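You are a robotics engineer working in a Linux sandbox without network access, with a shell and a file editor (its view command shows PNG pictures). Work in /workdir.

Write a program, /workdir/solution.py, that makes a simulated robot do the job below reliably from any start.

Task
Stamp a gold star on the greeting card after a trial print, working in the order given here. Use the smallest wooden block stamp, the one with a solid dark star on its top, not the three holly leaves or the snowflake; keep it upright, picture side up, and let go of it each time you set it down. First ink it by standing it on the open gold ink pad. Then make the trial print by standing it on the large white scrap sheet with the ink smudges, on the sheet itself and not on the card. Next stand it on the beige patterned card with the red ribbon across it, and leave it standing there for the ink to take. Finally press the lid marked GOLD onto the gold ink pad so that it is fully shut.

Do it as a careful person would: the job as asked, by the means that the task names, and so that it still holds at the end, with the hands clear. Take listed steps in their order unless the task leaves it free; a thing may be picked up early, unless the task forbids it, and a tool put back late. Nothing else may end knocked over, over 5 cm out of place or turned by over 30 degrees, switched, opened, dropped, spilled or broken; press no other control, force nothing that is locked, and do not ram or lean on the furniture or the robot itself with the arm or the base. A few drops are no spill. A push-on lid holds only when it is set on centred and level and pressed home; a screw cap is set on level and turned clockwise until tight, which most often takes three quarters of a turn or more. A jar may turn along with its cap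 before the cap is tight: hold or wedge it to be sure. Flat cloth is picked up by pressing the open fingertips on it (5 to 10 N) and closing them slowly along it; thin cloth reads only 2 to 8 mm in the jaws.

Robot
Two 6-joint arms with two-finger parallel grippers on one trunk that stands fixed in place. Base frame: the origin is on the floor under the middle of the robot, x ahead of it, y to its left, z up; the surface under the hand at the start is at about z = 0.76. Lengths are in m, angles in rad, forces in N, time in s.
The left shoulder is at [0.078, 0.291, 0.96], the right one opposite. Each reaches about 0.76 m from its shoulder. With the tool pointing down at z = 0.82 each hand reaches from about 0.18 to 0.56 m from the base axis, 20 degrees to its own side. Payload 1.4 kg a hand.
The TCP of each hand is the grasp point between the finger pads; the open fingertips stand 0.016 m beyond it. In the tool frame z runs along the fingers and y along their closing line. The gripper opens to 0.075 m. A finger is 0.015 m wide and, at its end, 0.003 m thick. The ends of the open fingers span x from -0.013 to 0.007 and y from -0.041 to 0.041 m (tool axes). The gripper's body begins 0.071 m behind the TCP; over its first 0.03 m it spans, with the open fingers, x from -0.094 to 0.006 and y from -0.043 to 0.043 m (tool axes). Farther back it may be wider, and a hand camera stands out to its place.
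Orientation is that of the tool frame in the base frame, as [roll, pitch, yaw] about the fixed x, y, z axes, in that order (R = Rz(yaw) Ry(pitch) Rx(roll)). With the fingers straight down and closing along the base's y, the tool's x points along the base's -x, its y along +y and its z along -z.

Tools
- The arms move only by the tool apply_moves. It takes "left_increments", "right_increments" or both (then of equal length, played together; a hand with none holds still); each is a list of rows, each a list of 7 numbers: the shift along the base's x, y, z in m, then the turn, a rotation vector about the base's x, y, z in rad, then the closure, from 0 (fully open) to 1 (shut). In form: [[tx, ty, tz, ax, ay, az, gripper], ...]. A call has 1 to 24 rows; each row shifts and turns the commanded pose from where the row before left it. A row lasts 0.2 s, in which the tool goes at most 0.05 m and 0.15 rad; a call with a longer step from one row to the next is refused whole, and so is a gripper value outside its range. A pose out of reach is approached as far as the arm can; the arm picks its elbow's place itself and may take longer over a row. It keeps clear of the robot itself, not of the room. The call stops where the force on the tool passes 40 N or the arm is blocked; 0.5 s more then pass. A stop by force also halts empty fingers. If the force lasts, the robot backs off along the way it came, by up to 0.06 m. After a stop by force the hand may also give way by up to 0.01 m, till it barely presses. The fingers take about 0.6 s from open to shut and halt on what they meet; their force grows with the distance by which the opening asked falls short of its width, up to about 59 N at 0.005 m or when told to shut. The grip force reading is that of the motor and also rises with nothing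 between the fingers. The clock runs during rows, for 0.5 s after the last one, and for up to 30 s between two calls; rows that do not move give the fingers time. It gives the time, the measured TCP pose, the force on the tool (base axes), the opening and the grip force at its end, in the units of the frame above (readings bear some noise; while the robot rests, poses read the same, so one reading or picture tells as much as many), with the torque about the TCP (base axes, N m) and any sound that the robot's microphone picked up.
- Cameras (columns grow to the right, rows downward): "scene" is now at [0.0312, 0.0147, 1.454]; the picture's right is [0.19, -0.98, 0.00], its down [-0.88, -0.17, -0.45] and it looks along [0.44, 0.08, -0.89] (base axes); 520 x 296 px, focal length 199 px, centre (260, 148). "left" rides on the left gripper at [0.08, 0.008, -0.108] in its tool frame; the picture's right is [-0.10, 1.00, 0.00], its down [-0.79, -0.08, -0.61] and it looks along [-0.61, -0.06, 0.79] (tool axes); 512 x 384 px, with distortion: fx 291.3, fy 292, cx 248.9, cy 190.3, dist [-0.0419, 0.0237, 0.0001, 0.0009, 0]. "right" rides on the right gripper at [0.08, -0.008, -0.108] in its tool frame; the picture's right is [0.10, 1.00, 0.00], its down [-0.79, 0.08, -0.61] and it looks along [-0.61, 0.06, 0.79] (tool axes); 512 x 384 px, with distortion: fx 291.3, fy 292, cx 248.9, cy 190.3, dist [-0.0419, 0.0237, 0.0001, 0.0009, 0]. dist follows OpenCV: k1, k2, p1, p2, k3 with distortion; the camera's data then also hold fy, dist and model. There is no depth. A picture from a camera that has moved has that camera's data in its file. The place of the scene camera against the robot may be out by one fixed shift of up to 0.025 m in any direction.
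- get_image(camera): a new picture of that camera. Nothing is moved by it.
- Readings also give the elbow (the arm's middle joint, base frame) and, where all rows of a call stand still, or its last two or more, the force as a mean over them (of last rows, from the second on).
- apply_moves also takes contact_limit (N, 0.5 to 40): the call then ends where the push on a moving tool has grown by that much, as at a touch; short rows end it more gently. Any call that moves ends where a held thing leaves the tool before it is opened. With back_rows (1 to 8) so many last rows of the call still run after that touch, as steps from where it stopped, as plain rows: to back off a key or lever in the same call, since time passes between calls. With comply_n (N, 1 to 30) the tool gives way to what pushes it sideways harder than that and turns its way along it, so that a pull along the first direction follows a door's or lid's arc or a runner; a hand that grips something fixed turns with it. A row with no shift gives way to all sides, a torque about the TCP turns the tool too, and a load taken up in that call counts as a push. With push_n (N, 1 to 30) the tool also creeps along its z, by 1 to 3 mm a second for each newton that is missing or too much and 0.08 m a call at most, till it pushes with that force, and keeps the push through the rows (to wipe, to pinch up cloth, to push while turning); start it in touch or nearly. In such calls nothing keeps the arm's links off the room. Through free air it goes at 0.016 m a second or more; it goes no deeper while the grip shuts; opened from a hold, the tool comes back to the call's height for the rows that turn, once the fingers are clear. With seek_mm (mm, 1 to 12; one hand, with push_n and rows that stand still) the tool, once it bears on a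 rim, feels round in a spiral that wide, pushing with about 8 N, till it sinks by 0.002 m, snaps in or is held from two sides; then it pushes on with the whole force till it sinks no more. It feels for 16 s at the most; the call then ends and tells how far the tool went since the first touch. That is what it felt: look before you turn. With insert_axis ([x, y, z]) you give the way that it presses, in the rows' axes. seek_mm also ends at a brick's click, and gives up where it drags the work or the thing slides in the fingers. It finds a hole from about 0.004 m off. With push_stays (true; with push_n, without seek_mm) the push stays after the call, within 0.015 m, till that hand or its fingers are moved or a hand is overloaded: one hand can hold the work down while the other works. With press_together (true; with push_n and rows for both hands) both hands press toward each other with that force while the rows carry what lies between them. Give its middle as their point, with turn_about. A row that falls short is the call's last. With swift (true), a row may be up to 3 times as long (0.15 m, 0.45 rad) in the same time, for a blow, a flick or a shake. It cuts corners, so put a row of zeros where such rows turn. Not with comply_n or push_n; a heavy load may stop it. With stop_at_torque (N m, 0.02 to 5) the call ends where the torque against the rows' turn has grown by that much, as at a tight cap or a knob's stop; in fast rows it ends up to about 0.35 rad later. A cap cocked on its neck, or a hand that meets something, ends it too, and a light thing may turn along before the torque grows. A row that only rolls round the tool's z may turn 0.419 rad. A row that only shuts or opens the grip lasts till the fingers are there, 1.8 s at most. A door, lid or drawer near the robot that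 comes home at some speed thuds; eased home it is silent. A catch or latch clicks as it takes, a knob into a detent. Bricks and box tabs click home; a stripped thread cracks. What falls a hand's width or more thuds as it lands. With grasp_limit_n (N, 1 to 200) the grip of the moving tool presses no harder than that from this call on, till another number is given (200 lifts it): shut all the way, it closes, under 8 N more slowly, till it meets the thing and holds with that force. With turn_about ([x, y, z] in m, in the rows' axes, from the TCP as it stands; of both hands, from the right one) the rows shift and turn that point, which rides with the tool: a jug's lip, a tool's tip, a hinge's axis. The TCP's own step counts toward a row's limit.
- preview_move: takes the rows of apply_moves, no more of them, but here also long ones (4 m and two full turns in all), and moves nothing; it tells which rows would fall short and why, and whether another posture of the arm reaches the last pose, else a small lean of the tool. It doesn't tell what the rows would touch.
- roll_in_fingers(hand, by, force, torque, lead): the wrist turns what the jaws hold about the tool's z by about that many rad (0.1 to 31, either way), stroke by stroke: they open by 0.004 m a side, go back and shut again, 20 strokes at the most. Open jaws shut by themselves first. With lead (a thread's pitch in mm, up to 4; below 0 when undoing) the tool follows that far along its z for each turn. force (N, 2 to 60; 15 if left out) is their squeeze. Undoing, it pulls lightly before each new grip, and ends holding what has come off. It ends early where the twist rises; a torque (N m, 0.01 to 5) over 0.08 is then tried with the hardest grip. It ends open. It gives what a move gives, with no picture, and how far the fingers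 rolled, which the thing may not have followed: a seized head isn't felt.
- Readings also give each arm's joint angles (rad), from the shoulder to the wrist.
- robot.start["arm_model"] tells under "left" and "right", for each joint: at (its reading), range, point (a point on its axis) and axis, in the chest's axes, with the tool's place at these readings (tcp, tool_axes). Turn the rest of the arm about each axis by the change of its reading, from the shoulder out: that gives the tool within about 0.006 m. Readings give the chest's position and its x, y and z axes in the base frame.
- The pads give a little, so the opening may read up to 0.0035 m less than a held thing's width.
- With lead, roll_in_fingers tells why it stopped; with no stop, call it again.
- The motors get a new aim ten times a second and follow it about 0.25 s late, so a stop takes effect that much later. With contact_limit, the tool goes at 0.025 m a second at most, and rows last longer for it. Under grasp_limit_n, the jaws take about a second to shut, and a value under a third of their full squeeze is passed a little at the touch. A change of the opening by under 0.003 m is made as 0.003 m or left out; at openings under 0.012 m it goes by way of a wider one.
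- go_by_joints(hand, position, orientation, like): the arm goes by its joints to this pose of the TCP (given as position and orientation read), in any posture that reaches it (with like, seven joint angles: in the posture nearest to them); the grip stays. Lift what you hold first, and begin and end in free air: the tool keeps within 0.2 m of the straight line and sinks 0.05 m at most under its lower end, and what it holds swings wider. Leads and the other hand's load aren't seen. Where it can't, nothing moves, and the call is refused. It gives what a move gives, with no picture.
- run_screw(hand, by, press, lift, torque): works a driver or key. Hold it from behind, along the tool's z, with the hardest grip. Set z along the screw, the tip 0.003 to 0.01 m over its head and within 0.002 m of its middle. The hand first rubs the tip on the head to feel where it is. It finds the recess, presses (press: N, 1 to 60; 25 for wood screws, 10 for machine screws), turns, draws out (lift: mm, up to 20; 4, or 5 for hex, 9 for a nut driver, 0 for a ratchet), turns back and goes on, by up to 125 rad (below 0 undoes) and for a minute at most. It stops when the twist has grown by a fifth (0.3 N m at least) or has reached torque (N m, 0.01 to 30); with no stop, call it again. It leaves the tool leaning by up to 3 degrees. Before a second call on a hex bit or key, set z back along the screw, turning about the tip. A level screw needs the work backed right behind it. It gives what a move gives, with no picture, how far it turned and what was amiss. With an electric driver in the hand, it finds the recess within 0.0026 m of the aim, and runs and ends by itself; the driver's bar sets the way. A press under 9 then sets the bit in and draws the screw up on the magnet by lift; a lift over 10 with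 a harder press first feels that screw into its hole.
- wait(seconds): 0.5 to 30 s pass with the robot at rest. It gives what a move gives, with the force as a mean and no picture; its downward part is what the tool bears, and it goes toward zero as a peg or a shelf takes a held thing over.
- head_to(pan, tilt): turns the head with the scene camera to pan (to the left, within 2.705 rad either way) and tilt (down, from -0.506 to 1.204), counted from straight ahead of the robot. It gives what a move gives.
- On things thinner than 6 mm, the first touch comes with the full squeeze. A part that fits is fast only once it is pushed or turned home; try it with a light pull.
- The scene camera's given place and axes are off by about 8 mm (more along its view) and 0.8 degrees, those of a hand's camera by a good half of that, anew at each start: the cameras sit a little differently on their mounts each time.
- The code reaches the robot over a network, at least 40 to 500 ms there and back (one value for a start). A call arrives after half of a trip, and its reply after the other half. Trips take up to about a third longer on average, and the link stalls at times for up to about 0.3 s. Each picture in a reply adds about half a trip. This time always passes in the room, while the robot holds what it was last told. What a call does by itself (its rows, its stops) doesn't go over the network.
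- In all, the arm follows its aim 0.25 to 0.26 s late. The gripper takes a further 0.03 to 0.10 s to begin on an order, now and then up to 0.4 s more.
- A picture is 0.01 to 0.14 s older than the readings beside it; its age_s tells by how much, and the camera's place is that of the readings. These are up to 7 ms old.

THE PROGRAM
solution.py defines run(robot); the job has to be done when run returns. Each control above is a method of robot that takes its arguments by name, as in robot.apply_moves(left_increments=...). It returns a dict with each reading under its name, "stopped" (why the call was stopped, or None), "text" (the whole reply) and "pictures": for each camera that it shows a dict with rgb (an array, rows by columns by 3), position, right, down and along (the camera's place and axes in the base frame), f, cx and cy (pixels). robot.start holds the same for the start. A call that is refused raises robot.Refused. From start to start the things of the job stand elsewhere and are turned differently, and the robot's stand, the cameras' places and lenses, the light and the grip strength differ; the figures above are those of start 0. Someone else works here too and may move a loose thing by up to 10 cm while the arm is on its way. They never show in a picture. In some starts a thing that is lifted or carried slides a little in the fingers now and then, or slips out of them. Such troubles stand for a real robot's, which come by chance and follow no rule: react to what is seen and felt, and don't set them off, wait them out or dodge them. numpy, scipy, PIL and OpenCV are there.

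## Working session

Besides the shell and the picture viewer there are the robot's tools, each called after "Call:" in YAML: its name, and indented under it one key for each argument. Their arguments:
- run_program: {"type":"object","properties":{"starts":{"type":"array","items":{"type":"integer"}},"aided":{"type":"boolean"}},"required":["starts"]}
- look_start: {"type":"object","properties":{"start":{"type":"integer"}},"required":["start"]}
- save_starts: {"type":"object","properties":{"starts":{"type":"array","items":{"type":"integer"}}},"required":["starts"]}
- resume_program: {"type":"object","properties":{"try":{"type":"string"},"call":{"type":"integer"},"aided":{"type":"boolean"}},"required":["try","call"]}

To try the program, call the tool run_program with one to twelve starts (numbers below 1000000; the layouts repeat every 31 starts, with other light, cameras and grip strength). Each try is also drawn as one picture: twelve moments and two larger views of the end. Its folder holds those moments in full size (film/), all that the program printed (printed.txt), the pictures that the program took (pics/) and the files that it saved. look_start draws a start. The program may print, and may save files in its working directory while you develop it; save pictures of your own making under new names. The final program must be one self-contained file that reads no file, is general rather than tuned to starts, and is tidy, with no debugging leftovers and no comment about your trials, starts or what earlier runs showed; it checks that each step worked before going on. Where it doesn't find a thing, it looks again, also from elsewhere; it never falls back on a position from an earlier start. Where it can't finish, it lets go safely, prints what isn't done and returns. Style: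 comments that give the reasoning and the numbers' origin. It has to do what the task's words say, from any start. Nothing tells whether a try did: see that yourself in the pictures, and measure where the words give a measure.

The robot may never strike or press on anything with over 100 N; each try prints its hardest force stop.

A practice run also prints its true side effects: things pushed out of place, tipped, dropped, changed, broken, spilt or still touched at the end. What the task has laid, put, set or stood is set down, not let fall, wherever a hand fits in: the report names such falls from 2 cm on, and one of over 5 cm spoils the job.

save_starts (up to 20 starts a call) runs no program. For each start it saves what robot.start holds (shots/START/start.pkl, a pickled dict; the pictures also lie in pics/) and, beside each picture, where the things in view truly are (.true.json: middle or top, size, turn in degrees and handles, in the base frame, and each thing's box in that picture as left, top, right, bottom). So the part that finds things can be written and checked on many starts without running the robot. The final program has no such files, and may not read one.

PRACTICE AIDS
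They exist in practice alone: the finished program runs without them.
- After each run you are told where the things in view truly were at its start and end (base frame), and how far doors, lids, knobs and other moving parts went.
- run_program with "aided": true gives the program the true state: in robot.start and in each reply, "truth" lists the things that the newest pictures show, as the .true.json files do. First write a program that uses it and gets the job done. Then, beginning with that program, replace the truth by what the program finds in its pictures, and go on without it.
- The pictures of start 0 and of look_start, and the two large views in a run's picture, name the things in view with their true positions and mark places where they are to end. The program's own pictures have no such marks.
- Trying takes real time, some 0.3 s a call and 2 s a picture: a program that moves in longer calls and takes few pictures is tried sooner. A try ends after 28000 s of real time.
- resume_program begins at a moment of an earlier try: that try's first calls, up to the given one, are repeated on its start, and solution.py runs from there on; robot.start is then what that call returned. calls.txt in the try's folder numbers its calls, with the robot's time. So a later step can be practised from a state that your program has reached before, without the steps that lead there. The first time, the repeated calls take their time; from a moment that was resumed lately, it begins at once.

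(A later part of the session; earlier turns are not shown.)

View /workdir/view/why.png

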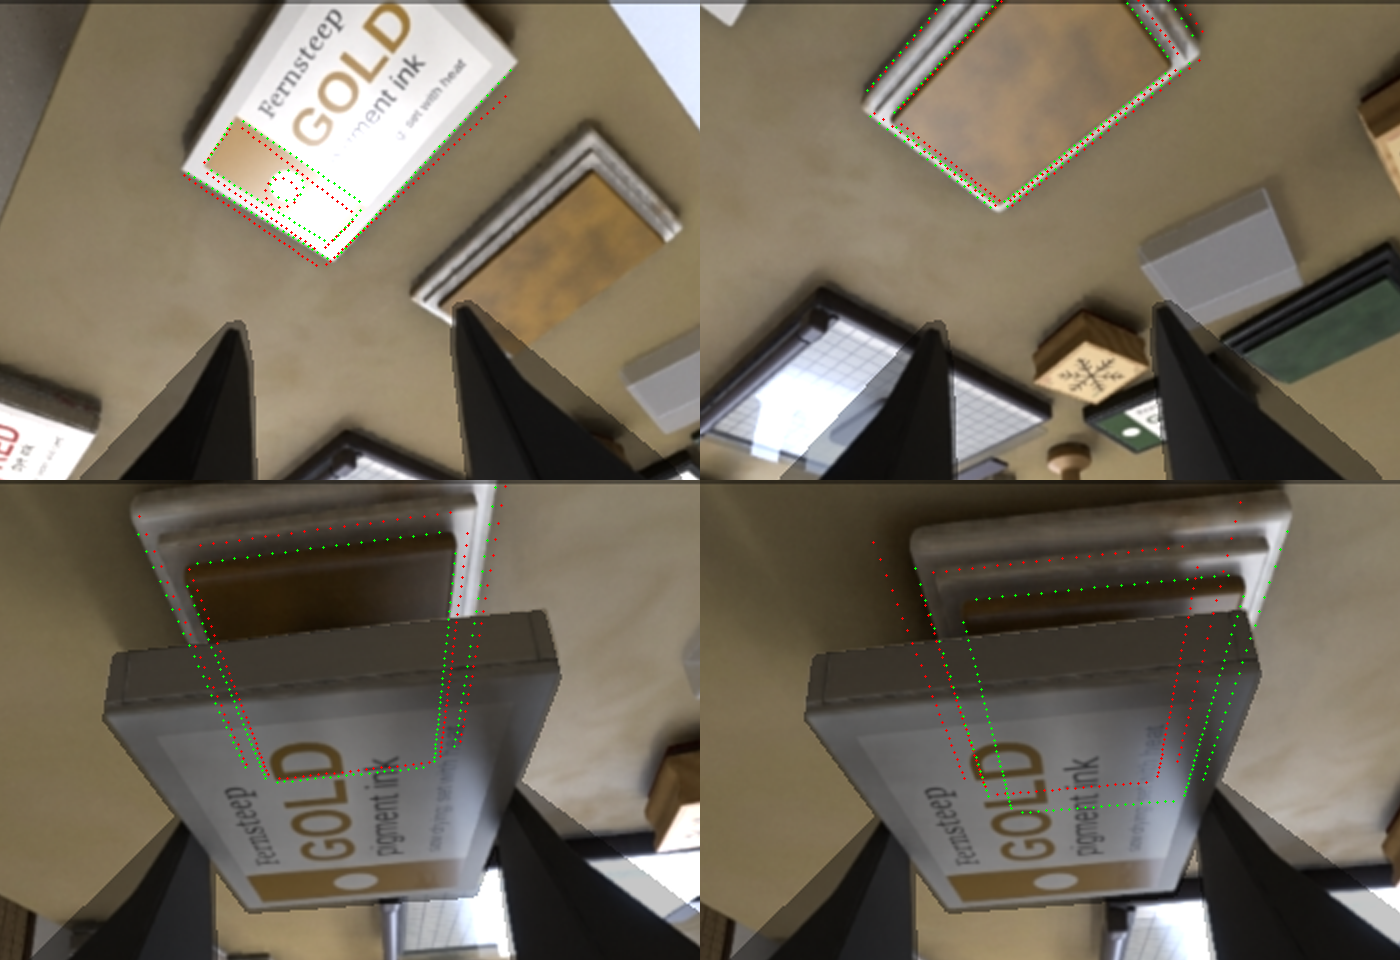

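```bash
cd /workdir && wc -l dev/*.py && cat dev/p1_vision.py
```

```text
    88 dev/dbg.py
    31 dev/kin.py
    15 dev/mont.py
   453 dev/p1_old.py
   564 dev/p1_vision.py
   308 dev/p2_arm.py
   513 dev/p3_job.py
     9 dev/pp.py
    20 dev/res.py
    28 dev/rp.py
    24 dev/t_col.py
    14 dev/t_hold.py
    20 dev/t_hold2.py
    16 dev/t_lag.py
    22 dev/t_letter.py
    29 dev/t_lip.py
    23 dev/t_mount.py
    18 dev/t_pad.py
    43 dev/t_pad2.py
    23 dev/t_pad3.py
    12 dev/t_pad4.py
    24 dev/t_reach.py
    11 dev/t_rp.py
    15 dev/t_star.py
    24 dev/t_star2.py
    45 dev/t_things.py
    20 dev/t_wall.py
    21 dev/t_why.py
     7 dev/util.py
    66 dev/v0.py
     4 dev/x1.py
    25 dev/x2.py
    23 dev/x3.py
  2558 total
"""Ink the star stamp, make a trial print, stamp the card and shut the gold ink pad.

The arms' readings are off by millimetres and degrees, so all fine work is done relative to
the hand cameras: each thing is a small model of known size that is fitted to a picture, which
gives its place and also how the hand truly stands over the table. Every step starts from a
fresh look and ends with one. Lengths are in m and angles in rad unless a name says otherwise.
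"""
import copy
import itertools
from typing import NamedTuple

import cv2
import numpy as np
from scipy.spatial.transform import Rotation

TABLE_Z = 0.76  # from the task; the cameras measure the hand's height over it anew
UP = np.array([0.0, 0.0, 1.0])
inv = np.linalg.inv


# ---------------------------------------------------------------- frames

def turn(vector):
    return cv2.Rodrigues(np.array(vector, float))[0]


def turn_of(matrix):
    return Rotation.from_matrix(matrix).as_rotvec()


def frame(matrix=np.eye(3), place=(0, 0, 0)):
    pose = np.eye(4)
    pose[:3, :3], pose[:3, 3] = matrix, place
    return pose


def shift(x, y, z):
    return frame(place=(x, y, z))


def upright(place, yaw):
    return frame(turn(UP * yaw), place)


def apply(pose, points):
    return np.asarray(points) @ pose[:3, :3].T + pose[:3, 3]


def wrap(angle, period=2 * np.pi):
    return (angle + period / 2) % period - period / 2


def yaw_of(pose):
    return np.arctan2(pose[1, 0] - pose[0, 1], pose[0, 0] + pose[1, 1])


def toward(heading):
    return np.array([np.cos(heading), np.sin(heading), 0.0])


def apart(a, b):
    """Level distance between two poses."""
    return np.linalg.norm(a[:2, 3] - b[:2, 3])


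def grid(half_x, half_y, cell, z=0.0):
    """Points of a level patch, as rows (y) by columns (x) by 3."""
    x, y = np.meshgrid(*(np.arange(-round(h / cell), round(h / cell) + 1) * cell
                         for h in (half_x, half_y)))
    return np.stack([x, y, np.full_like(x, z)], -1)


# ---------------------------------------------------------------- pictures

RED, GREEN, BLUE = np.eye(3, dtype=np.float32)

# One open finger in the tool frame (x, y, z). The tip is as the task gives it, the rest is
# read off the hand pictures. First its outline near the tip, then the corners of its root.
FINGER_OUTLINE = np.array([[0.007, 0.0445, -0.0115], [0.007, 0.0403, 0.0157],
                           [0.007, 0.0375, 0.0157], [-0.004, 0.0375, 0.0157],
                           [-0.013, 0.0375, 0.0045]])
FINGER_ROOT = np.array([[0.007, 0.061, -0.036], [0.007, 0.064, -0.066], [-0.047, 0.0375, -0.04]])
MIRROR = np.array([1, -1, 1])
FULL_OPENING = 0.075


class View:
    """A hand camera's picture with a mask of the pixels that the gripper leaves free."""

    def __init__(self, picture):
        self.rgb = cv2.GaussianBlur(picture["rgb"].astype(np.float32), (0, 0), 0.6)
        self.focal = np.array([picture["f"], picture["fy"]])
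        self.centre = np.array([picture["cx"], picture["cy"]])
        self.dist = picture["dist"]
        self.free = np.zeros(self.rgb.shape[:2], np.float32)
        self.free[2:280, 2:-2] = 1  # the gripper's body fills the rows below

    def pixels(self, points):
        """Project points given in the camera's frame; the lens model is good to 55 degrees."""
        ray = np.clip(points[..., :2] / np.maximum(points[..., 2:], 1e-3), -1.5, 1.5)
        r2 = (ray ** 2).sum(-1, keepdims=True)
        k1, k2, p1, p2 = self.dist[:4]
        tangential = 2 * ray[..., :1] * ray[..., 1:] * [p1, p2] + (r2 + 2 * ray ** 2) * [p2, p1]
        return self.centre + self.focal * (ray * (1 + k1 * r2 + k2 * r2 ** 2) + tangential)

    def read(self, pixels):
        """Colours at these pixels, and whether each is in plain view."""
        pixels = pixels.astype(np.float32)
        return (cv2.remap(self.rgb, pixels, None, cv2.INTER_CUBIC),
                cv2.remap(self.free, pixels, None, cv2.INTER_NEAREST) > 0)

    def patch(self, pose, points):
        return self.read(self.pixels(apply(pose, points)))

    def without(self, pose, corners):
        """This view less what a convex body in this pose hides."""
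        view = copy.copy(self)
        view.free = self.free.copy()
        hull = cv2.convexHull(np.round(self.pixels(apply(pose, corners))).astype(np.int32))
        cv2.fillConvexPoly(view.free, hull, 0)
        cv2.polylines(view.free, [hull], True, 0, 4)
        return view

    def without_fingers(self, mount, opening):
        finger = np.vstack([FINGER_OUTLINE, FINGER_ROOT]) - [0, (FULL_OPENING - opening) / 2, 0]
        return self.without(inv(mount), finger).without(inv(mount), finger * MIRROR)


# ---------------------------------------------------------------- fitting a model to a picture

def improve(pose, misfit, prior, scale, steps):
    """Gauss-Newton steps on a pose; misfits well over `scale` count less (Cauchy weights)."""
    sizes = np.array([1e-4] * 3 + [3e-3] * 3)
    nudges = [frame(turn(d[3:]), d[:3]) for d in np.diag(sizes)]
    for _ in range(steps):
        weight = 1 / np.sqrt(1 + (misfit(pose) / scale) ** 2)
        here, *nudged = (np.r_[misfit(p) * weight, prior(p)]
                         for p in [pose] + [pose @ nudge for nudge in nudges])
        slopes = (np.array(nudged) - here).T / sizes
        # The damping keeps a direction that the picture leaves open from running away.
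        damping = np.diag([1 / 0.02] * 3 + [1 / 0.3] * 3) ** 2
        step = -np.linalg.solve(slopes.T @ slopes + damping, slopes.T @ here)
        pose = pose @ frame(turn(step[3:]), step[:3])
    return pose


def edge(start, end, colour, spacing=0.0025, margin=0.003, either=False):
    """Rows of (point, direction, colour, either) along a straight edge. The picture is higher in
    `colour` on the edge's left, as seen from the camera; with `either`, on one of its sides."""
    start, end = np.array(start, float), np.array(end, float)
    length = np.linalg.norm(end - start)
    along = np.linspace(margin, length - margin, max(2, int(length / spacing)))[:, None]
    direction = (end - start) / length
    return np.array([[*point, *direction, *colour, either] for point in start + along * direction])


def sides(half_x, half_y, z, x=0.0):
    """A level rectangle's sides as (start, end), anticlockwise from above."""
    corners = np.array([[x + half_x, -half_y, z], [x + half_x, half_y, z],
                        [x - half_x, half_y, z], [x - half_x, -half_y, z]])
    return [corners[[i, (i + 1) % 4]] for i in range(4)]


def slant(side, eye):
    """Tangent of the angle under which the eye sees the wall under a side; below 0, hidden."""
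    outward = np.cross(side[1] - side[0], UP)
    sight = eye - side[0]
    return sight @ outward / np.linalg.norm(outward) / sight[2]


def fit_edges(view, pose, edges, prior, reaches):
    """Move a model (pose in the camera's frame) onto the picture's edges, searching `reaches`
    pixels to either side in turn. Gives the pose, the share of the edges in view that were
    met within a pixel or 0.6 mm, and the share that is in view."""
    for reach in reaches:
        rows = edges(inv(pose)[:3, 3])
        points, colours, either = rows[:, :3], rows[:, 6:9], rows[:, 9:] > 0
        at = view.pixels(apply(pose, points))
        along = view.pixels(apply(pose, points + 1e-4 * rows[:, 3:6])) - at
        along /= np.linalg.norm(along, axis=1, keepdims=True) + 1e-12
        left = np.c_[along[:, 1], -along[:, 0]]
        offsets = np.arange(-reach - 1, reach + 1.1, 0.5)
        line = at[:, None] + offsets[:, None] * left[:, None]
        rgb, free = zip(*(view.read(line + k * along[:, None]) for k in (-1.3, 0, 1.3)))
        profile = np.einsum("nkc,nc->nk", np.mean(rgb, 0), colours)
        free = np.all(free, 0)
        rise = (profile[:, 2:] - profile[:, :-2]) * (free[:, 2:] & free[:, :-2])
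        rise = np.where(either, np.abs(rise), rise)
        seen = free[:, np.abs(offsets) <= 2].all(1)
        best = np.argmax(rise[:, 1:-1], 1) + 1
        before, peak, after = (rise[np.arange(len(best)), best + k] for k in (-1, 0, 1))
        fraction = 0.5 * (before - after) / np.minimum(before - 2 * peak + after, -1e-6)
        target = at + left * (offsets[best + 1] + 0.5 * np.clip(fraction, -1, 1))[:, None]
        # A rise of 4 grey levels a pixel stands clear of the cameras' grain.
        found = seen & (peak > 4) & (peak >= np.maximum(before, after))

        def misfit(p):
            return ((view.pixels(apply(p, points)) - target) * left).sum(1) * found

        pose = improve(pose, misfit, prior, max(0.5, reach / 4), 3)
    met = found & (np.abs(misfit(pose)) < max(1, 0.0006 * view.focal[0] / np.linalg.norm(pose[:3, 3])))
    return pose, met.sum() / max(seen.sum(), 1), seen.mean()


def standardised(values):
    return (values - values.mean()) / (values.std() + 1e-6)


def likeness(a, b):
    return float(np.mean(standardised(a) * standardised(b))) if len(a) > 20 else 0.0


def within(points, half_x, half_y, x=0.0, y=0.0):
    return (np.abs(points[..., 0] - x) < half_x) & (np.abs(points[..., 1] - y) < half_y)


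def tint(rgb, white):
    """Saturation and hue of a colour against a white in the same light. The hue is 0 for red,
    about 0.4 for brown and 0.7 for gold; glare pales a colour but leaves its hue."""
    red, green, blue = np.median(rgb, 0) / np.maximum(np.median(white, 0), 1)
    return (red - blue) / max(red, 1e-3), (green - blue) / max(red - blue, 1e-3)


# ---------------------------------------------------------------- the things

class Thing:
    """A box-like thing. Its frame has the origin in the middle of its foot, z up. Sizes are the
    things' own; the artwork on them was measured in pictures rectified to their tops."""
    cell = 0.002       # grain of the coarse search
    rim = 0.008        # width of the surroundings that belong to its look
    period = np.pi     # turn after which the drawing repeats
    colour = BLUE      # blue parts white from gold, wood and the table best

    def __init__(self):
        self.pose = None  # where it was last seen, in the base frame

    def share_in(self, view, pose):
        return view.patch(pose, grid(*self.half, 0.004, self.height))[1].mean()

    def top(self, view, pose):
        """The points of its top that are in view, and their colours."""
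        points = grid(*self.half, 0.001, self.height)
        rgb, free = view.patch(pose, points)
        return points[free], rgb[free]

    def corners(self):
        return np.array([[x * self.half[0], y * self.half[1], z * self.height]
                         for x in (-1, 1) for y in (-1, 1) for z in (0, 1)])

    def covers(self, place, margin=0.0):
        if self.pose is None:
            return np.zeros(np.shape(place)[:-1], bool)
        return within(apply(inv(self.pose), place), self.half[0] + margin, self.half[1] + margin)

    def guesses(self, view, camera, foot):
        """Likely poses, best first: the picture is laid flat onto the plane of the thing's top
        and its drawing is correlated with that in steps of 9 degrees."""
        ahead = camera[:3, 2] * [1, 1, 0]
        over = camera[2, 3] - foot - self.height
        middle = camera[:3, 3] - over * UP + 0.7 * over * ahead / np.linalg.norm(ahead)
        span = 1.1 * over + self.half[0]
        plane = grid(span, span, self.cell) + middle
        rgb, free = view.patch(inv(camera), plane)
        free = free.astype(np.float32)
        image = (rgb @ self.colour - 100) * free
        reach = np.hypot(*self.half) + self.rim
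        window = grid(reach, reach, self.cell)
        best, best_yaw = np.full(free.shape, -1.0), np.zeros(free.shape)

        def summed(values, kernel):
            return cv2.filter2D(values, -1, kernel.astype(np.float32), borderType=cv2.BORDER_CONSTANT)

        for yaw in np.arange(0, self.period - 0.01, np.radians(9)):
            points = window @ turn(UP * yaw)
            mask = within(points, self.half[0] + self.rim, self.half[1] + self.rim)
            drawn = cv2.GaussianBlur(self.drawing(points), (0, 0), 1.0) * mask
            count = summed(free, mask) + 1e-3
            image_sum, drawn_sum = summed(image, mask), summed(free, drawn)
            spread = (np.maximum(summed(image ** 2, mask) - image_sum ** 2 / count, 9 * count)
                      * np.maximum(summed(free, drawn ** 2) - drawn_sum ** 2 / count, 1e-3 * count))
            score = (summed(image, drawn) - image_sum * drawn_sum / count) / np.sqrt(spread)
            score[count < 0.6 * mask.sum()] = -1
            best_yaw[score > best] = yaw
            best = np.maximum(best, score)
        for _ in range(4):
            row, column = np.unravel_index(np.argmax(best), best.shape)
            if best[row, column] < 0.45:
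                return
            yield upright([*plane[row, column, :2], foot], best_yaw[row, column])
            cv2.circle(best, (int(column), int(row)), int(min(self.half) / self.cell), -1, -1)

    def fit(self, view, pose, prior, expected):
        """The pose that the picture gives near this one, or None if it isn't this thing. A narrow
        search comes first, since a wide one may catch on a neighbour's edge. Less is asked of a
        thing that is `expected` there, and it is sought up to 15 mm round: so far the readings
        drift over a longer move."""
        wide = (14, 9, 6, 4, 2.5, 2)
        starts = [(pose, (5, 3, 2, 2)), (pose, wide)]
        if expected:
            starts += [(pose @ shift(*0.009 * toward(angle)), wide) for angle in np.arange(6) * np.pi / 3]
        best, best_met = None, 0.7 if expected else 0.78
        for start, reaches in starts:
            fitted, met, seen = fit_edges(view, start, self.edges, prior, reaches)
            if best is None: self.quality = (met, seen)
            if met > best_met + 0.08 * (best is not None) and seen > (0.18 if expected else 0.55):
                self.quality = (met, seen)
                if self.shows(view, fitted):
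                    best, best_met = fitted, met
            if best_met > 0.85:
                break
        return best


class Lid(Thing):
    name = "the GOLD lid"
    half, height = (0.048, 0.034), 0.012
    period = 2 * np.pi
    # Taken across its 68 mm (the 96 don't fit), with the fingertips down on the table.
    grip_period, grip_height, grip_opening = np.pi, 0.002, FULL_OPENING
    grip_places = (0.0, 0.02, -0.02)
    grip_doubt = 0.004             # how far the picture may correct its place in the fingers
    hover = 0.026                  # over its seat for the last look: well clear of the sponge
    band = (0.011, 0.028, -0.031)  # half sizes and middle of the label's gold band
    dot = 0.006                    # radius of the white dot in that band
    stems = (0.0157, 0.0267)       # x of the upright strokes of L and D

    def from_dot(self, points):
        return np.hypot(points[..., 0] - self.band[2], points[..., 1])

    def drawing(self, points):
        gold = within(points, *self.band) & (self.from_dot(points) > self.dot)
        lettering = within(points, 0.026, 0.006, 0.011, 0.0055)
        return np.select([gold, lettering, within(points, *self.half)], [0.1, 0.6, 1.0], 0.3)

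    def edges(self, eye):
        rows = [edge(*side, -BLUE) for side in sides(*self.band[:2], self.height, self.band[2])]
        # Where a grey wall shows beside the top, neither of its two edges is dependable.
        rows += [edge(*side, BLUE, either=True) for side in sides(*self.half, self.height)
                 if slant(side, eye) < 0.03]
        if np.linalg.norm(eye) < 0.22:  # near enough to make out a stroke of 2.5 mm
            for x in self.stems:
                rows += [edge(*(side + [0, 0.006, 0]), -BLUE, 0.001, 0.0)
                         for side in sides(0.0012, 0.0035, self.height, x)[::2]]
        for angle in np.linspace(0, 2 * np.pi, 12, endpoint=False):
            c, s = np.cos(angle), np.sin(angle)
            rows.append([[self.band[2] + self.dot * c, self.dot * s, self.height, -s, c, 0, *BLUE, False]])
        return np.vstack(rows)

    def shows(self, view, pose):
        """The RED and BROWN lids bear the same label: the band's hue tells them apart."""
        points, rgb = self.top(view, pose)
        gold = within(points, 0.009, 0.026, self.band[2]) & (self.from_dot(points) > 0.008)
        white = self.from_dot(points) < 0.004
        if gold.sum() < 100 or white.sum() < 10:
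            return False
        saturation, hue = tint(rgb[gold], rgb[white])
        self.quality += (saturation, hue)
        return saturation > 0.06 and 0.54 < hue < 0.95


class Pad(Thing):
    name = "the gold ink pad"
    half, height = (0.048, 0.034), 0.0155
    ledge, lip = 0.007, 0.012   # heights of the base, where the lid seats, and of the lip inside it
    sponge = (0.040, 0.026)
    colour = 0.8 * RED - 1.2 * BLUE  # high on gold, low on the white base in light or shade
    rim = 0.002

    def drawing(self, points):
        return within(points, *self.sponge).astype(float)

    def outline(self, eye):
        """The sponge's outline: a wall's foot if it is seen, else its top. All corners are
        rounded by about a millimetre, which moves the outlines in."""
        return [side * [1, 1, 0] + (self.lip + 0.0003) * UP if slant(side, eye) > 0 else side
                for side in sides(*self.sponge, self.height - 0.001)]

    def edges(self, eye):
        rows = []
        for inner, outer in zip(self.outline(eye), sides(*self.half, self.ledge - 0.001)):
            rows.append(edge(*inner, self.colour))
            if slant(outer, eye) > 0:
                outer[:, 2] = 0.0017
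            # Seen very flat, the sponge hides the white base behind it; from close by, the foot
            # of the base's wall fades into its shadow.
            if slant(inner, eye) > -0.65 and (slant(outer, eye) < 0.1 or np.linalg.norm(eye) > 0.2):
                rows.append(edge(*outer, 1.2 * BLUE - 0.4 * RED, 0.004, 0.005))
        return np.vstack(rows)

    def shows(self, view, pose):
        """An even gold sponge, unlike the blue and green pads, inside a paler rim. The colour has
        to change right at the outline, else the fit has caught on the shadow of the lip."""
        def redness(rgb):
            return np.log((rgb @ RED + 5).clip(1) / (rgb @ BLUE + 5).clip(1))

        points, rgb = self.top(view, pose)
        ink, rim = within(points, 0.037, 0.023), ~within(points, 0.042, 0.028)
        if ink.sum() < 60 or rim.sum() < 100:
            return False
        saturation, hue = tint(rgb[ink], rgb[rim][redness(rgb[rim]) <= np.median(redness(rgb[rim]))])
        score = likeness(redness(rgb[ink | rim]), ink[ink | rim].astype(float))
        rows = np.vstack([edge(*side, RED) for side in self.outline(inv(pose)[:3, 3])])
        inward = np.cross(UP, rows[:, None, 3:6]) * [[-0.012], [0.012]] * np.linalg.norm(pose[:3, 3])  # 3.5 px
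        across, free = view.patch(pose, rows[:, None, :3] + inward)
        sharp = np.sum(free.all(1) & (np.diff(redness(across))[:, 0] > 0.15)) / max(free.all(1).sum(), 1)
        palest, middling = np.percentile(redness(rgb[ink]), [8, 50])  # a fit too wide takes in white
        self.quality += (saturation, hue, score, sharp, palest / middling)
        return saturation > 0.2 and 0.4 < hue < 0.95 and score > 0.7 and sharp > 0.7 and palest > 0.6 * middling


class Card(Thing):
    name = "the card"
    half, height = (0.059, 0.061), 0.001
    colour = RED - GREEN  # only its ribbon is red
    ribbon = 0.0095       # half width; it runs along x through the middle

    def drawing(self, points):
        return within(points, self.half[0], self.ribbon).astype(float)

    def edges(self, eye):
        return np.vstack([edge(*side, -BLUE, 0.004) for side in sides(*self.half, self.height)])

    def shows(self, view, pose):
        points, rgb = self.top(view, pose)
        score = likeness(rgb @ self.colour, self.drawing(points))
        self.quality += (score,)
        return score > 0.6


class Stamp(Thing):
    name = "the star stamp"
    half, height = (0.016, 0.016), 0.024
    cell, rim = 0.001, -0.003  # only the picture on it looks the same on any ground
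    period = 2 * np.pi / 5
    colour = RED
    # Taken by the upper half, clear of the ink; 8 mm of room a side keeps off its neighbours.
    grip_period, grip_height, grip_opening = np.pi / 2, 0.009, 0.048
    grip_places = (0.0,)
    grip_doubt = 0.0003        # in the hand's shadow its distance is too vague to go by
    hover = 0.014
    star_y = -0.0009           # the star's middle lies this far off the block's

    def drawing(self, points):
        """A solid star with an outline round it, on pale paper."""
        x, y = points[..., 0], points[..., 1] - self.star_y
        angle = np.abs(wrap(np.arctan2(x, y), 2 * np.pi / 5))
        # The radius of the points of the star on whose edge this place lies.
        size = np.hypot(x, y) * (np.cos(angle) + 2.6 * np.sin(angle))
        return 1.0 - ((size < 0.00785) | ((size > 0.01075) & (size < 0.0129)))

    def edges(self, eye):
        return np.vstack([edge(*side, RED, 0.002, 0.002) for side in sides(*self.half, self.height)])

    def squareness(self, view, pose):
        """How plainly the block's square outline shows in this pose, on any ground."""
        rows = self.edges(None)
        outward = np.cross(rows[:, 3:6], UP)
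        rgb, free = view.patch(pose, rows[:, None, :3] + outward[:, None] * [[-0.0035], [-0.001], [0.0012]])
        steps = np.diff(np.log(np.maximum(rgb, 1) + 10), axis=1)
        return np.mean(np.minimum(np.linalg.norm(steps, axis=2), 0.35).sum(1)[free.all(1)])

    def match(self, view, pose, prior, blur):
        """Fit the drawn star to the picture, both blurred by `blur`; gives the pose and how alike they are."""
        points = grid(*self.half, 0.0002, self.height)
        ends = np.float32([[0, 0], [0, 1], [1, 1], [1, 0]]) * (len(points) - 1)
        corners = points[ends[:, 1].astype(int), ends[:, 0].astype(int)]
        outline = view.pixels(apply(pose, corners))
        low = np.clip(outline.min(0), 0, None).astype(int)
        window = np.s_[low[1]:int(outline[:, 1].max()), low[0]:int(outline[:, 0].max())]
        size = view.free[window].shape[::-1]
        if min(size) < 10 or outline.max(0).min() < 0:
            return pose, 0.0
        pixel = np.linalg.norm(pose[:3, 3]) / view.focal[0]

        def pictured(art, p):
            warp = cv2.getPerspectiveTransform(ends, np.float32(view.pixels(apply(p, corners)) - low))
            return cv2.warpPerspective(np.float32(art), warp, size, borderMode=cv2.BORDER_REPLICATE)

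        disc = pictured(np.hypot(points[..., 0], points[..., 1] - self.star_y) < 0.012, pose) > 0.5
        mask = np.float32(disc) * view.free[window]
        if mask.sum() < 0.7 * cv2.contourArea(np.float32(outline)) * np.pi * (0.012 / 0.032) ** 2:
            return pose, 0.0

        def blurred(image, sigma):
            total, weight = (cv2.GaussianBlur(i, (0, 0), sigma)[mask > 0] for i in (image * mask, mask))
            return total / weight

        def detail(image, sigma):
            return standardised(blurred(image, sigma) - blurred(image, 0.005 / pixel))  # less the shadows

        steepness = max((inv(pose)[2, 3] - self.height) / np.linalg.norm(pose[:3, 3]), 0.2)
        art = cv2.GaussianBlur(self.drawing(points), (0, 0), 0.35 * pixel / steepness / 0.0002)
        seen = detail(view.rgb[window] @ self.colour, blur / pixel)

        def misfit(p, lens):
            return detail(pictured(art, p), np.hypot(blur / pixel, lens)) - seen

        # The cameras differ in sharpness, and a wrong blur would pass for a wrong distance.
        lens = min(np.arange(0.4, 1.3, 0.1), key=lambda lens: np.mean(misfit(pose, lens) ** 2))
        # Neighbouring pixels err alike, so each counts for little against the prior.
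        pose = improve(pose, lambda p: misfit(p, lens) * 0.2, prior, 0.33, 4)
        return pose, 1 - np.mean(misfit(pose, lens) ** 2) / 2

    def fit(self, view, pose, prior, expected):
        """The star is too fine for edges, so its picture is matched as a whole, coarse to fine."""
        for blur in (0.002, 0.001, 0.0003):
            pose, score = self.match(view, pose, prior, blur)
        self.quality = (score,)
        if score < 0.65:
            return None
        # The star fits five ways; the block's outline tells which is meant.
        star = shift(0, self.star_y, 0)
        ways = [pose @ star @ upright((0, 0, 0), k * self.period) @ inv(star) for k in range(5)]
        pose = max(ways, key=lambda way: self.squareness(view, way) - 0.01 * np.linalg.norm(prior(way)))
        pose, score = self.match(view, pose, prior, 0.0003)
        self.quality = (score, self.squareness(view, pose))
        return pose if score > (0.72 if expected else 0.85) and self.squareness(view, pose) > 0.2 else None


class Blank(Thing):
    """A place on the scrap sheet with room for the stamp. It is told by colour, not by a shape."""
    name = "a free place on the scrap sheet"
    half, height = (0.03, 0.03), 0.0
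    cell = 0.002

    def survey(self, view, camera, middle, others):
        """For the table round `middle`: its points, the room from each to anything that is seen
        not to be paper, and the share of its surroundings that is seen to be paper."""
        points = grid(0.22, 0.22, self.cell) + [*middle[:2], TABLE_Z]
        rgb, free = view.patch(inv(camera), points)
        taken = np.any([thing.covers(points, 0.003) for thing in others], 0)
        # Blue over red is 0.9 to 1.25 on the sheet, by the light and the camera, and a third
        # less on the table and the card.
        blueness = (rgb @ BLUE) / (rgb @ RED).clip(1)
        pale = free & ~taken & (rgb @ BLUE > 35) & (blueness < 1.4)
        white = np.percentile(blueness[pale], 90) if pale.any() else 0.0
        paper = pale & (blueness > 0.82 * white) & (white > 0.88)
        # Specks, such as the core of a held stamp's shadow, don't count.
        other = cv2.morphologyEx(np.uint8(taken | free & ~paper), cv2.MORPH_OPEN, np.ones((5, 5), np.uint8))
        room = cv2.distanceTransform(1 - other, cv2.DIST_L2, 5)
        size = 2 * round(self.half[0] / self.cell) + 1
        return points, room * self.cell, cv2.blur(paper.astype(np.float32), (size, size))


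def find_mount(views, nominal):
    """The camera's true place on the gripper (it is some mm and half a degree off the given
    one), from the outlines of the open fingertips. The fingers are dark in every picture, so
    the brightest of several pictures shows them against a light ground. None if they don't show."""
    view = views[0]
    view.rgb = np.max([v.rgb for v in views], 0)
    darker = -np.ones(3) / 3
    outlines = (FINGER_OUTLINE, (FINGER_OUTLINE * MIRROR)[::-1])
    rows = np.vstack([edge(a, b, darker, 0.0007, 0.0007)
                      for outline in outlines for a, b in zip(outline, outline[1:])])

    def prior(pose):
        off = inv(nominal) @ inv(pose)
        return np.r_[off[:3, 3] / 0.005, turn_of(off[:3, :3]) / 0.003]

    fits = [fit_edges(view, shift(x, y, 0) @ inv(nominal), lambda eye: rows, prior, (14, 8, 4, 2, 2))
            for x in (-0.004, 0, 0.004) for y in (-0.004, 0, 0.004)]
    pose, met, _ = max(fits, key=lambda fit: fit[1])
    find_mount.met = met
    return inv(pose) if met > 0.7 else None
```

```bash
cd /workdir && cat dev/p2_arm.py
```

```text
# ---------------------------------------------------------------- the arms

TIPS = np.array([0.002, 0.0, 0.016])  # middle between the fingertips' ends, in the tool frame
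# The joints are springs with friction. Both sets of figures come from how far the joints trail
# their aims: under a known load (N m per rad), and while they turn freely (rad).
STIFFNESS = np.array([80, 80, 80, 10, 10, 10])
FRICTION = np.array([0.003, 0.011, 0.008, 0.005, 0.006, 0.006])
STRAIGHT_ELBOW = 0.24  # the elbow's reading where the arm model is stretched out
HIGH = 0.21            # over the table; its tallest thing, the embossing machine, is 0.18 high


class Trouble(Exception):
    """A step didn't go as it should; it is begun anew from a fresh look."""


class OutOfSight(Trouble):
    """A thing isn't where the last look had it."""


class OutOfReach(Trouble):
    """An arm can't get to a pose, or is held up on the way."""


class Defeat(Exception):
    """The job can't be finished."""


def stance(tips, heading, lean):
    """The tool's pose with its fingertips at this place. The camera looks along `heading`, and
    `lean` tips the fingers from straight down toward it, which adds to the reach."""
    return frame(turn(UP * heading) @ turn([0, -lean, 0]) @ np.diag([-1, 1, -1]), tips) @ shift(*-TIPS)


def corner_drop(lean):
    """How much lower than its middle a fingertip's end reaches when leaning; it is 11 mm wide."""
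    return 0.0055 * abs(np.sin(lean))


def heading_of(pose):
    return np.arctan2(-pose[0, 1], pose[1, 1])


def tilt_of(pose):
    return np.arccos(np.clip(pose[2, 2], -1, 1))


def between(a, b):
    """The shift and the turn, in the base's axes, that lead from one pose to another."""
    return np.r_[(b - a)[:3, 3], turn_of(b[:3, :3] @ a[:3, :3].T)]


def moved(pose, by):
    return frame(turn(by[3:]) @ pose[:3, :3], pose[:3, 3] + by[:3])


def raised(pose, by):
    return shift(0, 0, by) @ pose


def joint_step(jacobian, way):
    return np.linalg.solve(jacobian.T @ jacobian + 1e-5 * np.eye(6), jacobian.T @ way)


class Arm:
    """Kinematics from the robot's own arm model, to tell beforehand what is in easy reach."""

    def __init__(self, model, chest):
        self.joints = [i for i, (low, high) in enumerate(model["range"]) if high > low]
        self.at, self.range, self.points, self.axes = (
            np.array(model[key])[self.joints] for key in ("at", "range", "point", "axis"))
        self.points += chest
        self.tool = frame(Rotation.from_matrix(np.transpose(model["tool_axes"])).as_matrix(),
                          np.add(model["tcp"], chest))
        self.range[2, 0] = STRAIGHT_ELBOW  # it is not to bend the other way

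    def forward(self, angles):
        """The tool's pose and its Jacobian."""
        pose, points, axes = np.eye(4), [], []
        for point, axis, angle in zip(self.points, self.axes, angles - self.at):
            points.append(apply(pose, point))
            axes.append(pose[:3, :3] @ axis)
            pose = pose @ frame(turn(axis * angle), point) @ shift(*-point)
        pose = pose @ self.tool
        return pose, np.hstack([np.cross(axes, pose[:3, 3] - points), axes]).T

    def bearing(self, pose):
        """Direction from the shoulder to a pose."""
        x, y, _ = pose[:3, 3] - self.points[0]
        return np.arctan2(y, x)

    def solve(self, pose):
        """Joint angles for a pose with the fingers about down, or None."""
        bearing = self.bearing(pose)
        angles = np.array([bearing, 0.7, 1.4, 1.1, np.pi / 2, wrap(bearing - heading_of(pose))])
        for _ in range(25):
            here, jacobian = self.forward(angles)
            off = between(here, pose)
            if np.linalg.norm(off) < 2e-4:
                return angles
            step = joint_step(jacobian, off)
            angles = np.clip(angles + step * min(1, 0.5 / np.abs(step).max()), *self.range.T)
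        return None

    def ease(self, pose):
        """1 where all joints are well off their ends, 0 at an end, -1 out of reach. A nearly
        straight elbow moves the tool poorly, so it needs more margin than the others."""
        angles = self.solve(pose)
        if angles is None:
            return -1.0
        margins = np.abs(angles[:, None] - self.range).min(1) / [0.15, 0.15, 0.8, 0.1, 0.15, 0.3]
        return min(1.0, margins.min())


class Hand:
    """One arm with its gripper and camera. `pose` is the tool's read pose, corrected by the tilt
    and height that the camera last measured over the table."""

    def __init__(self, robot, side):
        self.robot, self.side = robot, side
        self.arm = Arm(robot.start["arm_model"][side], robot.start["chest position"])
        self.closure = 0.0
        self.sag = np.zeros(3)  # a turn in axes that swing with the arm, as the joints' errors do
        self.drop = 0.0
        self.gauged = self.parked = False
        self.snaps = 0                # heard while this hand moved
        self.load = self.hold = None  # the thing in the fingers and its pose in the tool frame
        self.note(robot.start)
        self.aim = self.read          # the commanded pose
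        picture = robot.start["pictures"][side]
        axes = Rotation.from_matrix(np.c_[picture["right"], picture["down"], picture["along"]])
        self.mount = inv(self.read) @ frame(axes.as_matrix(), picture["position"])

    def note(self, reply):
        matrix = Rotation.from_euler("xyz", reply[self.side + "_orientation"]).as_matrix()
        self.read = frame(matrix, reply[self.side + "_position"])
        self.angles = np.array(reply[self.side + "_joint angles"])[self.arm.joints]
        self.opening = reply[self.side + "_width"]
        self.snaps += "snap" in reply.get("text", "")

    def corrected(self, pose, sign=1):
        sag = turn(UP * self.arm.bearing(pose)) @ self.sag
        return frame(turn(sign * sag) @ pose[:3, :3], pose[:3, 3] - sign * self.drop * UP)

    @property
    def pose(self):
        return self.corrected(self.read)

    @property
    def camera(self):
        return self.pose @ self.mount

    def ease(self, pose):
        return self.arm.ease(self.corrected(pose, -1))

    def view(self):
        picture = self.robot.get_image(camera=self.side)["pictures"][self.side]
        return View(picture).without_fingers(self.mount, self.opening)

    def gauge(self, pose):
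        """Correct tilt and height by a thing that lies on the table (its pose in the camera's frame)."""
        off = np.cross((self.camera @ pose)[:3, 2], UP)
        self.sag = self.sag + turn(UP * -self.arm.bearing(self.read)) @ off
        self.drop += (self.camera @ pose)[2, 3] - TABLE_Z
        self.gauged |= np.linalg.norm(pose[:3, 3]) < 0.27  # from farther off it may be degrees out

    def expecting(self, foot, tilt_doubt=0.015, height_doubt=0.004):
        """A prior for fits: the thing stands upright with its foot at this height. Between two
        looks the gauge goes off by under a degree; the raw readings are off by up to six."""
        if not self.gauged:
            tilt_doubt, height_doubt = max(tilt_doubt, 0.07), 0.015
        up, over = self.camera[2, :3], self.camera[2, 3] - foot
        return lambda pose: np.r_[(pose[:3, 2] - up) / tilt_doubt, (over + up @ pose[:3, 3]) / height_doubt]

    def play(self, aims, **options):
        """Lead the commanded pose through these poses, within the limits on rows and calls."""
        rows = []
        for before, after in zip([self.aim, *aims], aims):
            way = between(before, after)
            parts = 1 + int(max(np.linalg.norm(way[:3]) / 0.048, np.linalg.norm(way[3:]) / 0.145))
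            rows += [[*map(float, way / parts), self.closure]] * parts
        for first in range(0, len(rows), 24):
            try:
                reply = self.robot.apply_moves(**{self.side + "_increments": rows[first:first + 24]}, **options)
            except self.robot.Refused as refusal:
                raise Trouble(f"a move was refused: {refusal}")
            self.note(reply)
            if reply["stopped"] or "out of reach" in reply["text"]:
                self.aim = self.read
                raise OutOfReach(f"the {self.side} arm fell short: {reply['stopped'] or 'out of reach'}")
        self.aim = aims[-1]

    def open(self, opening):
        self.load = None
        self.closure = max(0.0, 1 - opening / FULL_OPENING)
        self.play([self.aim] * 2)

    def shut(self, force):
        self.closure = 1.0
        self.play([self.aim] * 3, grasp_limit_n=force)

    def holds(self):
        """Whether the fingers stand at the load's width; the pads give by up to 3.5 mm."""
        return abs(self.opening + 0.001 - 2 * self.load.half[1]) < 0.004

    def press(self, force, drift):
        """Push down with the fingertips, by 1 N more each second, till this force or a snap, then
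        ease off. Each joint is aimed as far past its place as its share of the load will bend it,
        so the tips neither slide nor lean; only over the first 3 N they move aside by `drift`."""
        start, angles, snaps = self.aim, self.angles, self.snaps
        pose, jacobian = self.arm.forward(angles)
        bend = jacobian.T @ np.r_[-UP, np.cross(pose[:3, :3] @ TIPS, -UP)] / STIFFNESS  # for 1 N

        def bear(forces):
            bent = (between(pose, self.arm.forward(angles + bend * each)[0]) for each in forces)
            self.play([shift(*drift * min(1, each / 3)) @ moved(start, by) for each, by in zip(forces, bent)])

        for forces in np.array_split(np.arange(0, force, 0.25), np.ceil(force / 4)):
            bear(forces)
            if self.snaps > snaps:
                break
        bear(np.linspace(forces[-1], 0, 2 + int(forces[-1] / 2)))

    def sink(self, height):
        """Creep straight down till the fingertips are at this z. The aim moves only by what is
        missing, so the hand may fall short, but it never overshoots into what it is to touch."""
        for _ in range(3):
            left = apply(self.pose, TIPS)[2] - height
            if left > 0.001:
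                self.play([raised(self.aim, -by) for by in np.linspace(0, left, 2 + int(left / 0.001))[1:]])

    def land(self):
        """Creep on down till the load bears, which shows in that the hand no longer follows its
        aim, and ease off. The last 6 mm of aim press with 2 to 5 N."""
        for _ in range(8):
            height = self.read[2, 3]
            self.play([raised(self.aim, -by) for by in np.linspace(0.0015, 0.006, 4)])
            if height - self.read[2, 3] < 0.002:
                self.play([self.read])
                return
        raise Trouble(f"nothing is under {self.load.name}")

    def path(self, goal, pace):
        """Poses from the read one straight to the goal, easing in and out. The heading goes round
        the way that the wrist allows: never through 'toward the shoulder'."""
        bearing, start = self.arm.bearing, self.read
        swing = np.diff([bearing(p) + wrap(heading_of(p) - bearing(p)) for p in (start, goal)])[0]
        rest = turn_of(turn(UP * -swing) @ goal[:3, :3] @ start[:3, :3].T)
        way = goal[:3, 3] - start[:3, 3]
        count = int(max(np.linalg.norm(way) / pace, (abs(swing) + np.linalg.norm(rest)) / 0.08)) + 2
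        return [frame(turn(UP * swing * share) @ turn(rest * share) @ start[:3, :3], start[:3, 3] + way * share)
                for share in (1 - np.cos(np.linspace(0, np.pi, count + 1))) / 2]

    def glide(self, target, pace=0.025):
        """Move straight to a pose, `pace` a row. Each joint that has to turn is aimed ahead by what
        its friction takes; without that, a joint that reverses leaves the tool a centimetre off."""
        poses = self.path(self.corrected(target, -1), pace)
        angles, aims = self.angles, []
        for before, pose in zip(poses, poses[1:]):
            jacobian = self.arm.forward(angles)[1]
            step = joint_step(jacobian, between(before, pose))
            angles = np.clip(angles + step, *self.arm.range.T)
            aims.append(moved(pose, jacobian @ (FRICTION * np.clip(step * len(poses) / 0.006, -1, 1))))
        self.play(aims)
        # A steady sag is learnt bit by bit, so that leaning on something can't wind the aim up.
        limit = np.repeat([0.004, 0.02], 3)
        self.aim = moved(self.aim, -0.3 * np.clip(between(self.read, poses[-1]), -limit, limit))

    def rise(self, height):
        """Lift the fingertips straight up till they are at least this high over the table. At the
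        edge of its reach the hand leans outward for that."""
        for _ in range(3):
            short = TABLE_Z + height - apply(self.pose, TIPS)[2]
            if short < 0.005:
                return
            tips = raised(self.pose, short) @ shift(*TIPS)
            axis = np.cross(toward(self.arm.bearing(tips)), UP)
            targets = [moved(tips, np.r_[0, 0, 0, lean * axis]) @ shift(*-TIPS) for lean in np.arange(0, 0.3, 0.04)]
            self.glide(next((pose for pose in targets if self.ease(pose) > 0.3), targets[0]), 0.012)

    def swing_to(self, angle):
        """Go to 0.2 m from the shoulder, high over all things, this far outward of straight ahead."""
        shoulder = self.arm.points[0] * [1, 1, 0]
        heading = angle * np.sign(shoulder[1])
        self.glide(stance(shoulder + 0.2 * toward(heading) + (TABLE_Z + HIGH) * UP, heading, 0))

    def park(self):
        """Out to its own side, where the other arm can reach across without meeting it."""
        if not self.parked:
            self.rise(0.08)
            self.swing_to(0.0)
            self.swing_to(0.9)
            self.parked = True

    def unpark(self):
        if self.parked:
            self.swing_to(0.0)
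            self.parked = False

    def over(self, place, height, swing=0.0):
        """A pose in reach from which the camera has this place in the clear part of its picture."""
        bearing = self.arm.bearing(frame(place=place))
        for back, lean in itertools.product(np.arange(0, 0.3, 0.02), (0.0, 0.2, 0.35)):
            pose = stance([*(place - back * toward(bearing))[:2], TABLE_Z + height], bearing + swing, lean)
            if self.ease(pose) > 0.5:
                return pose
        return None
```

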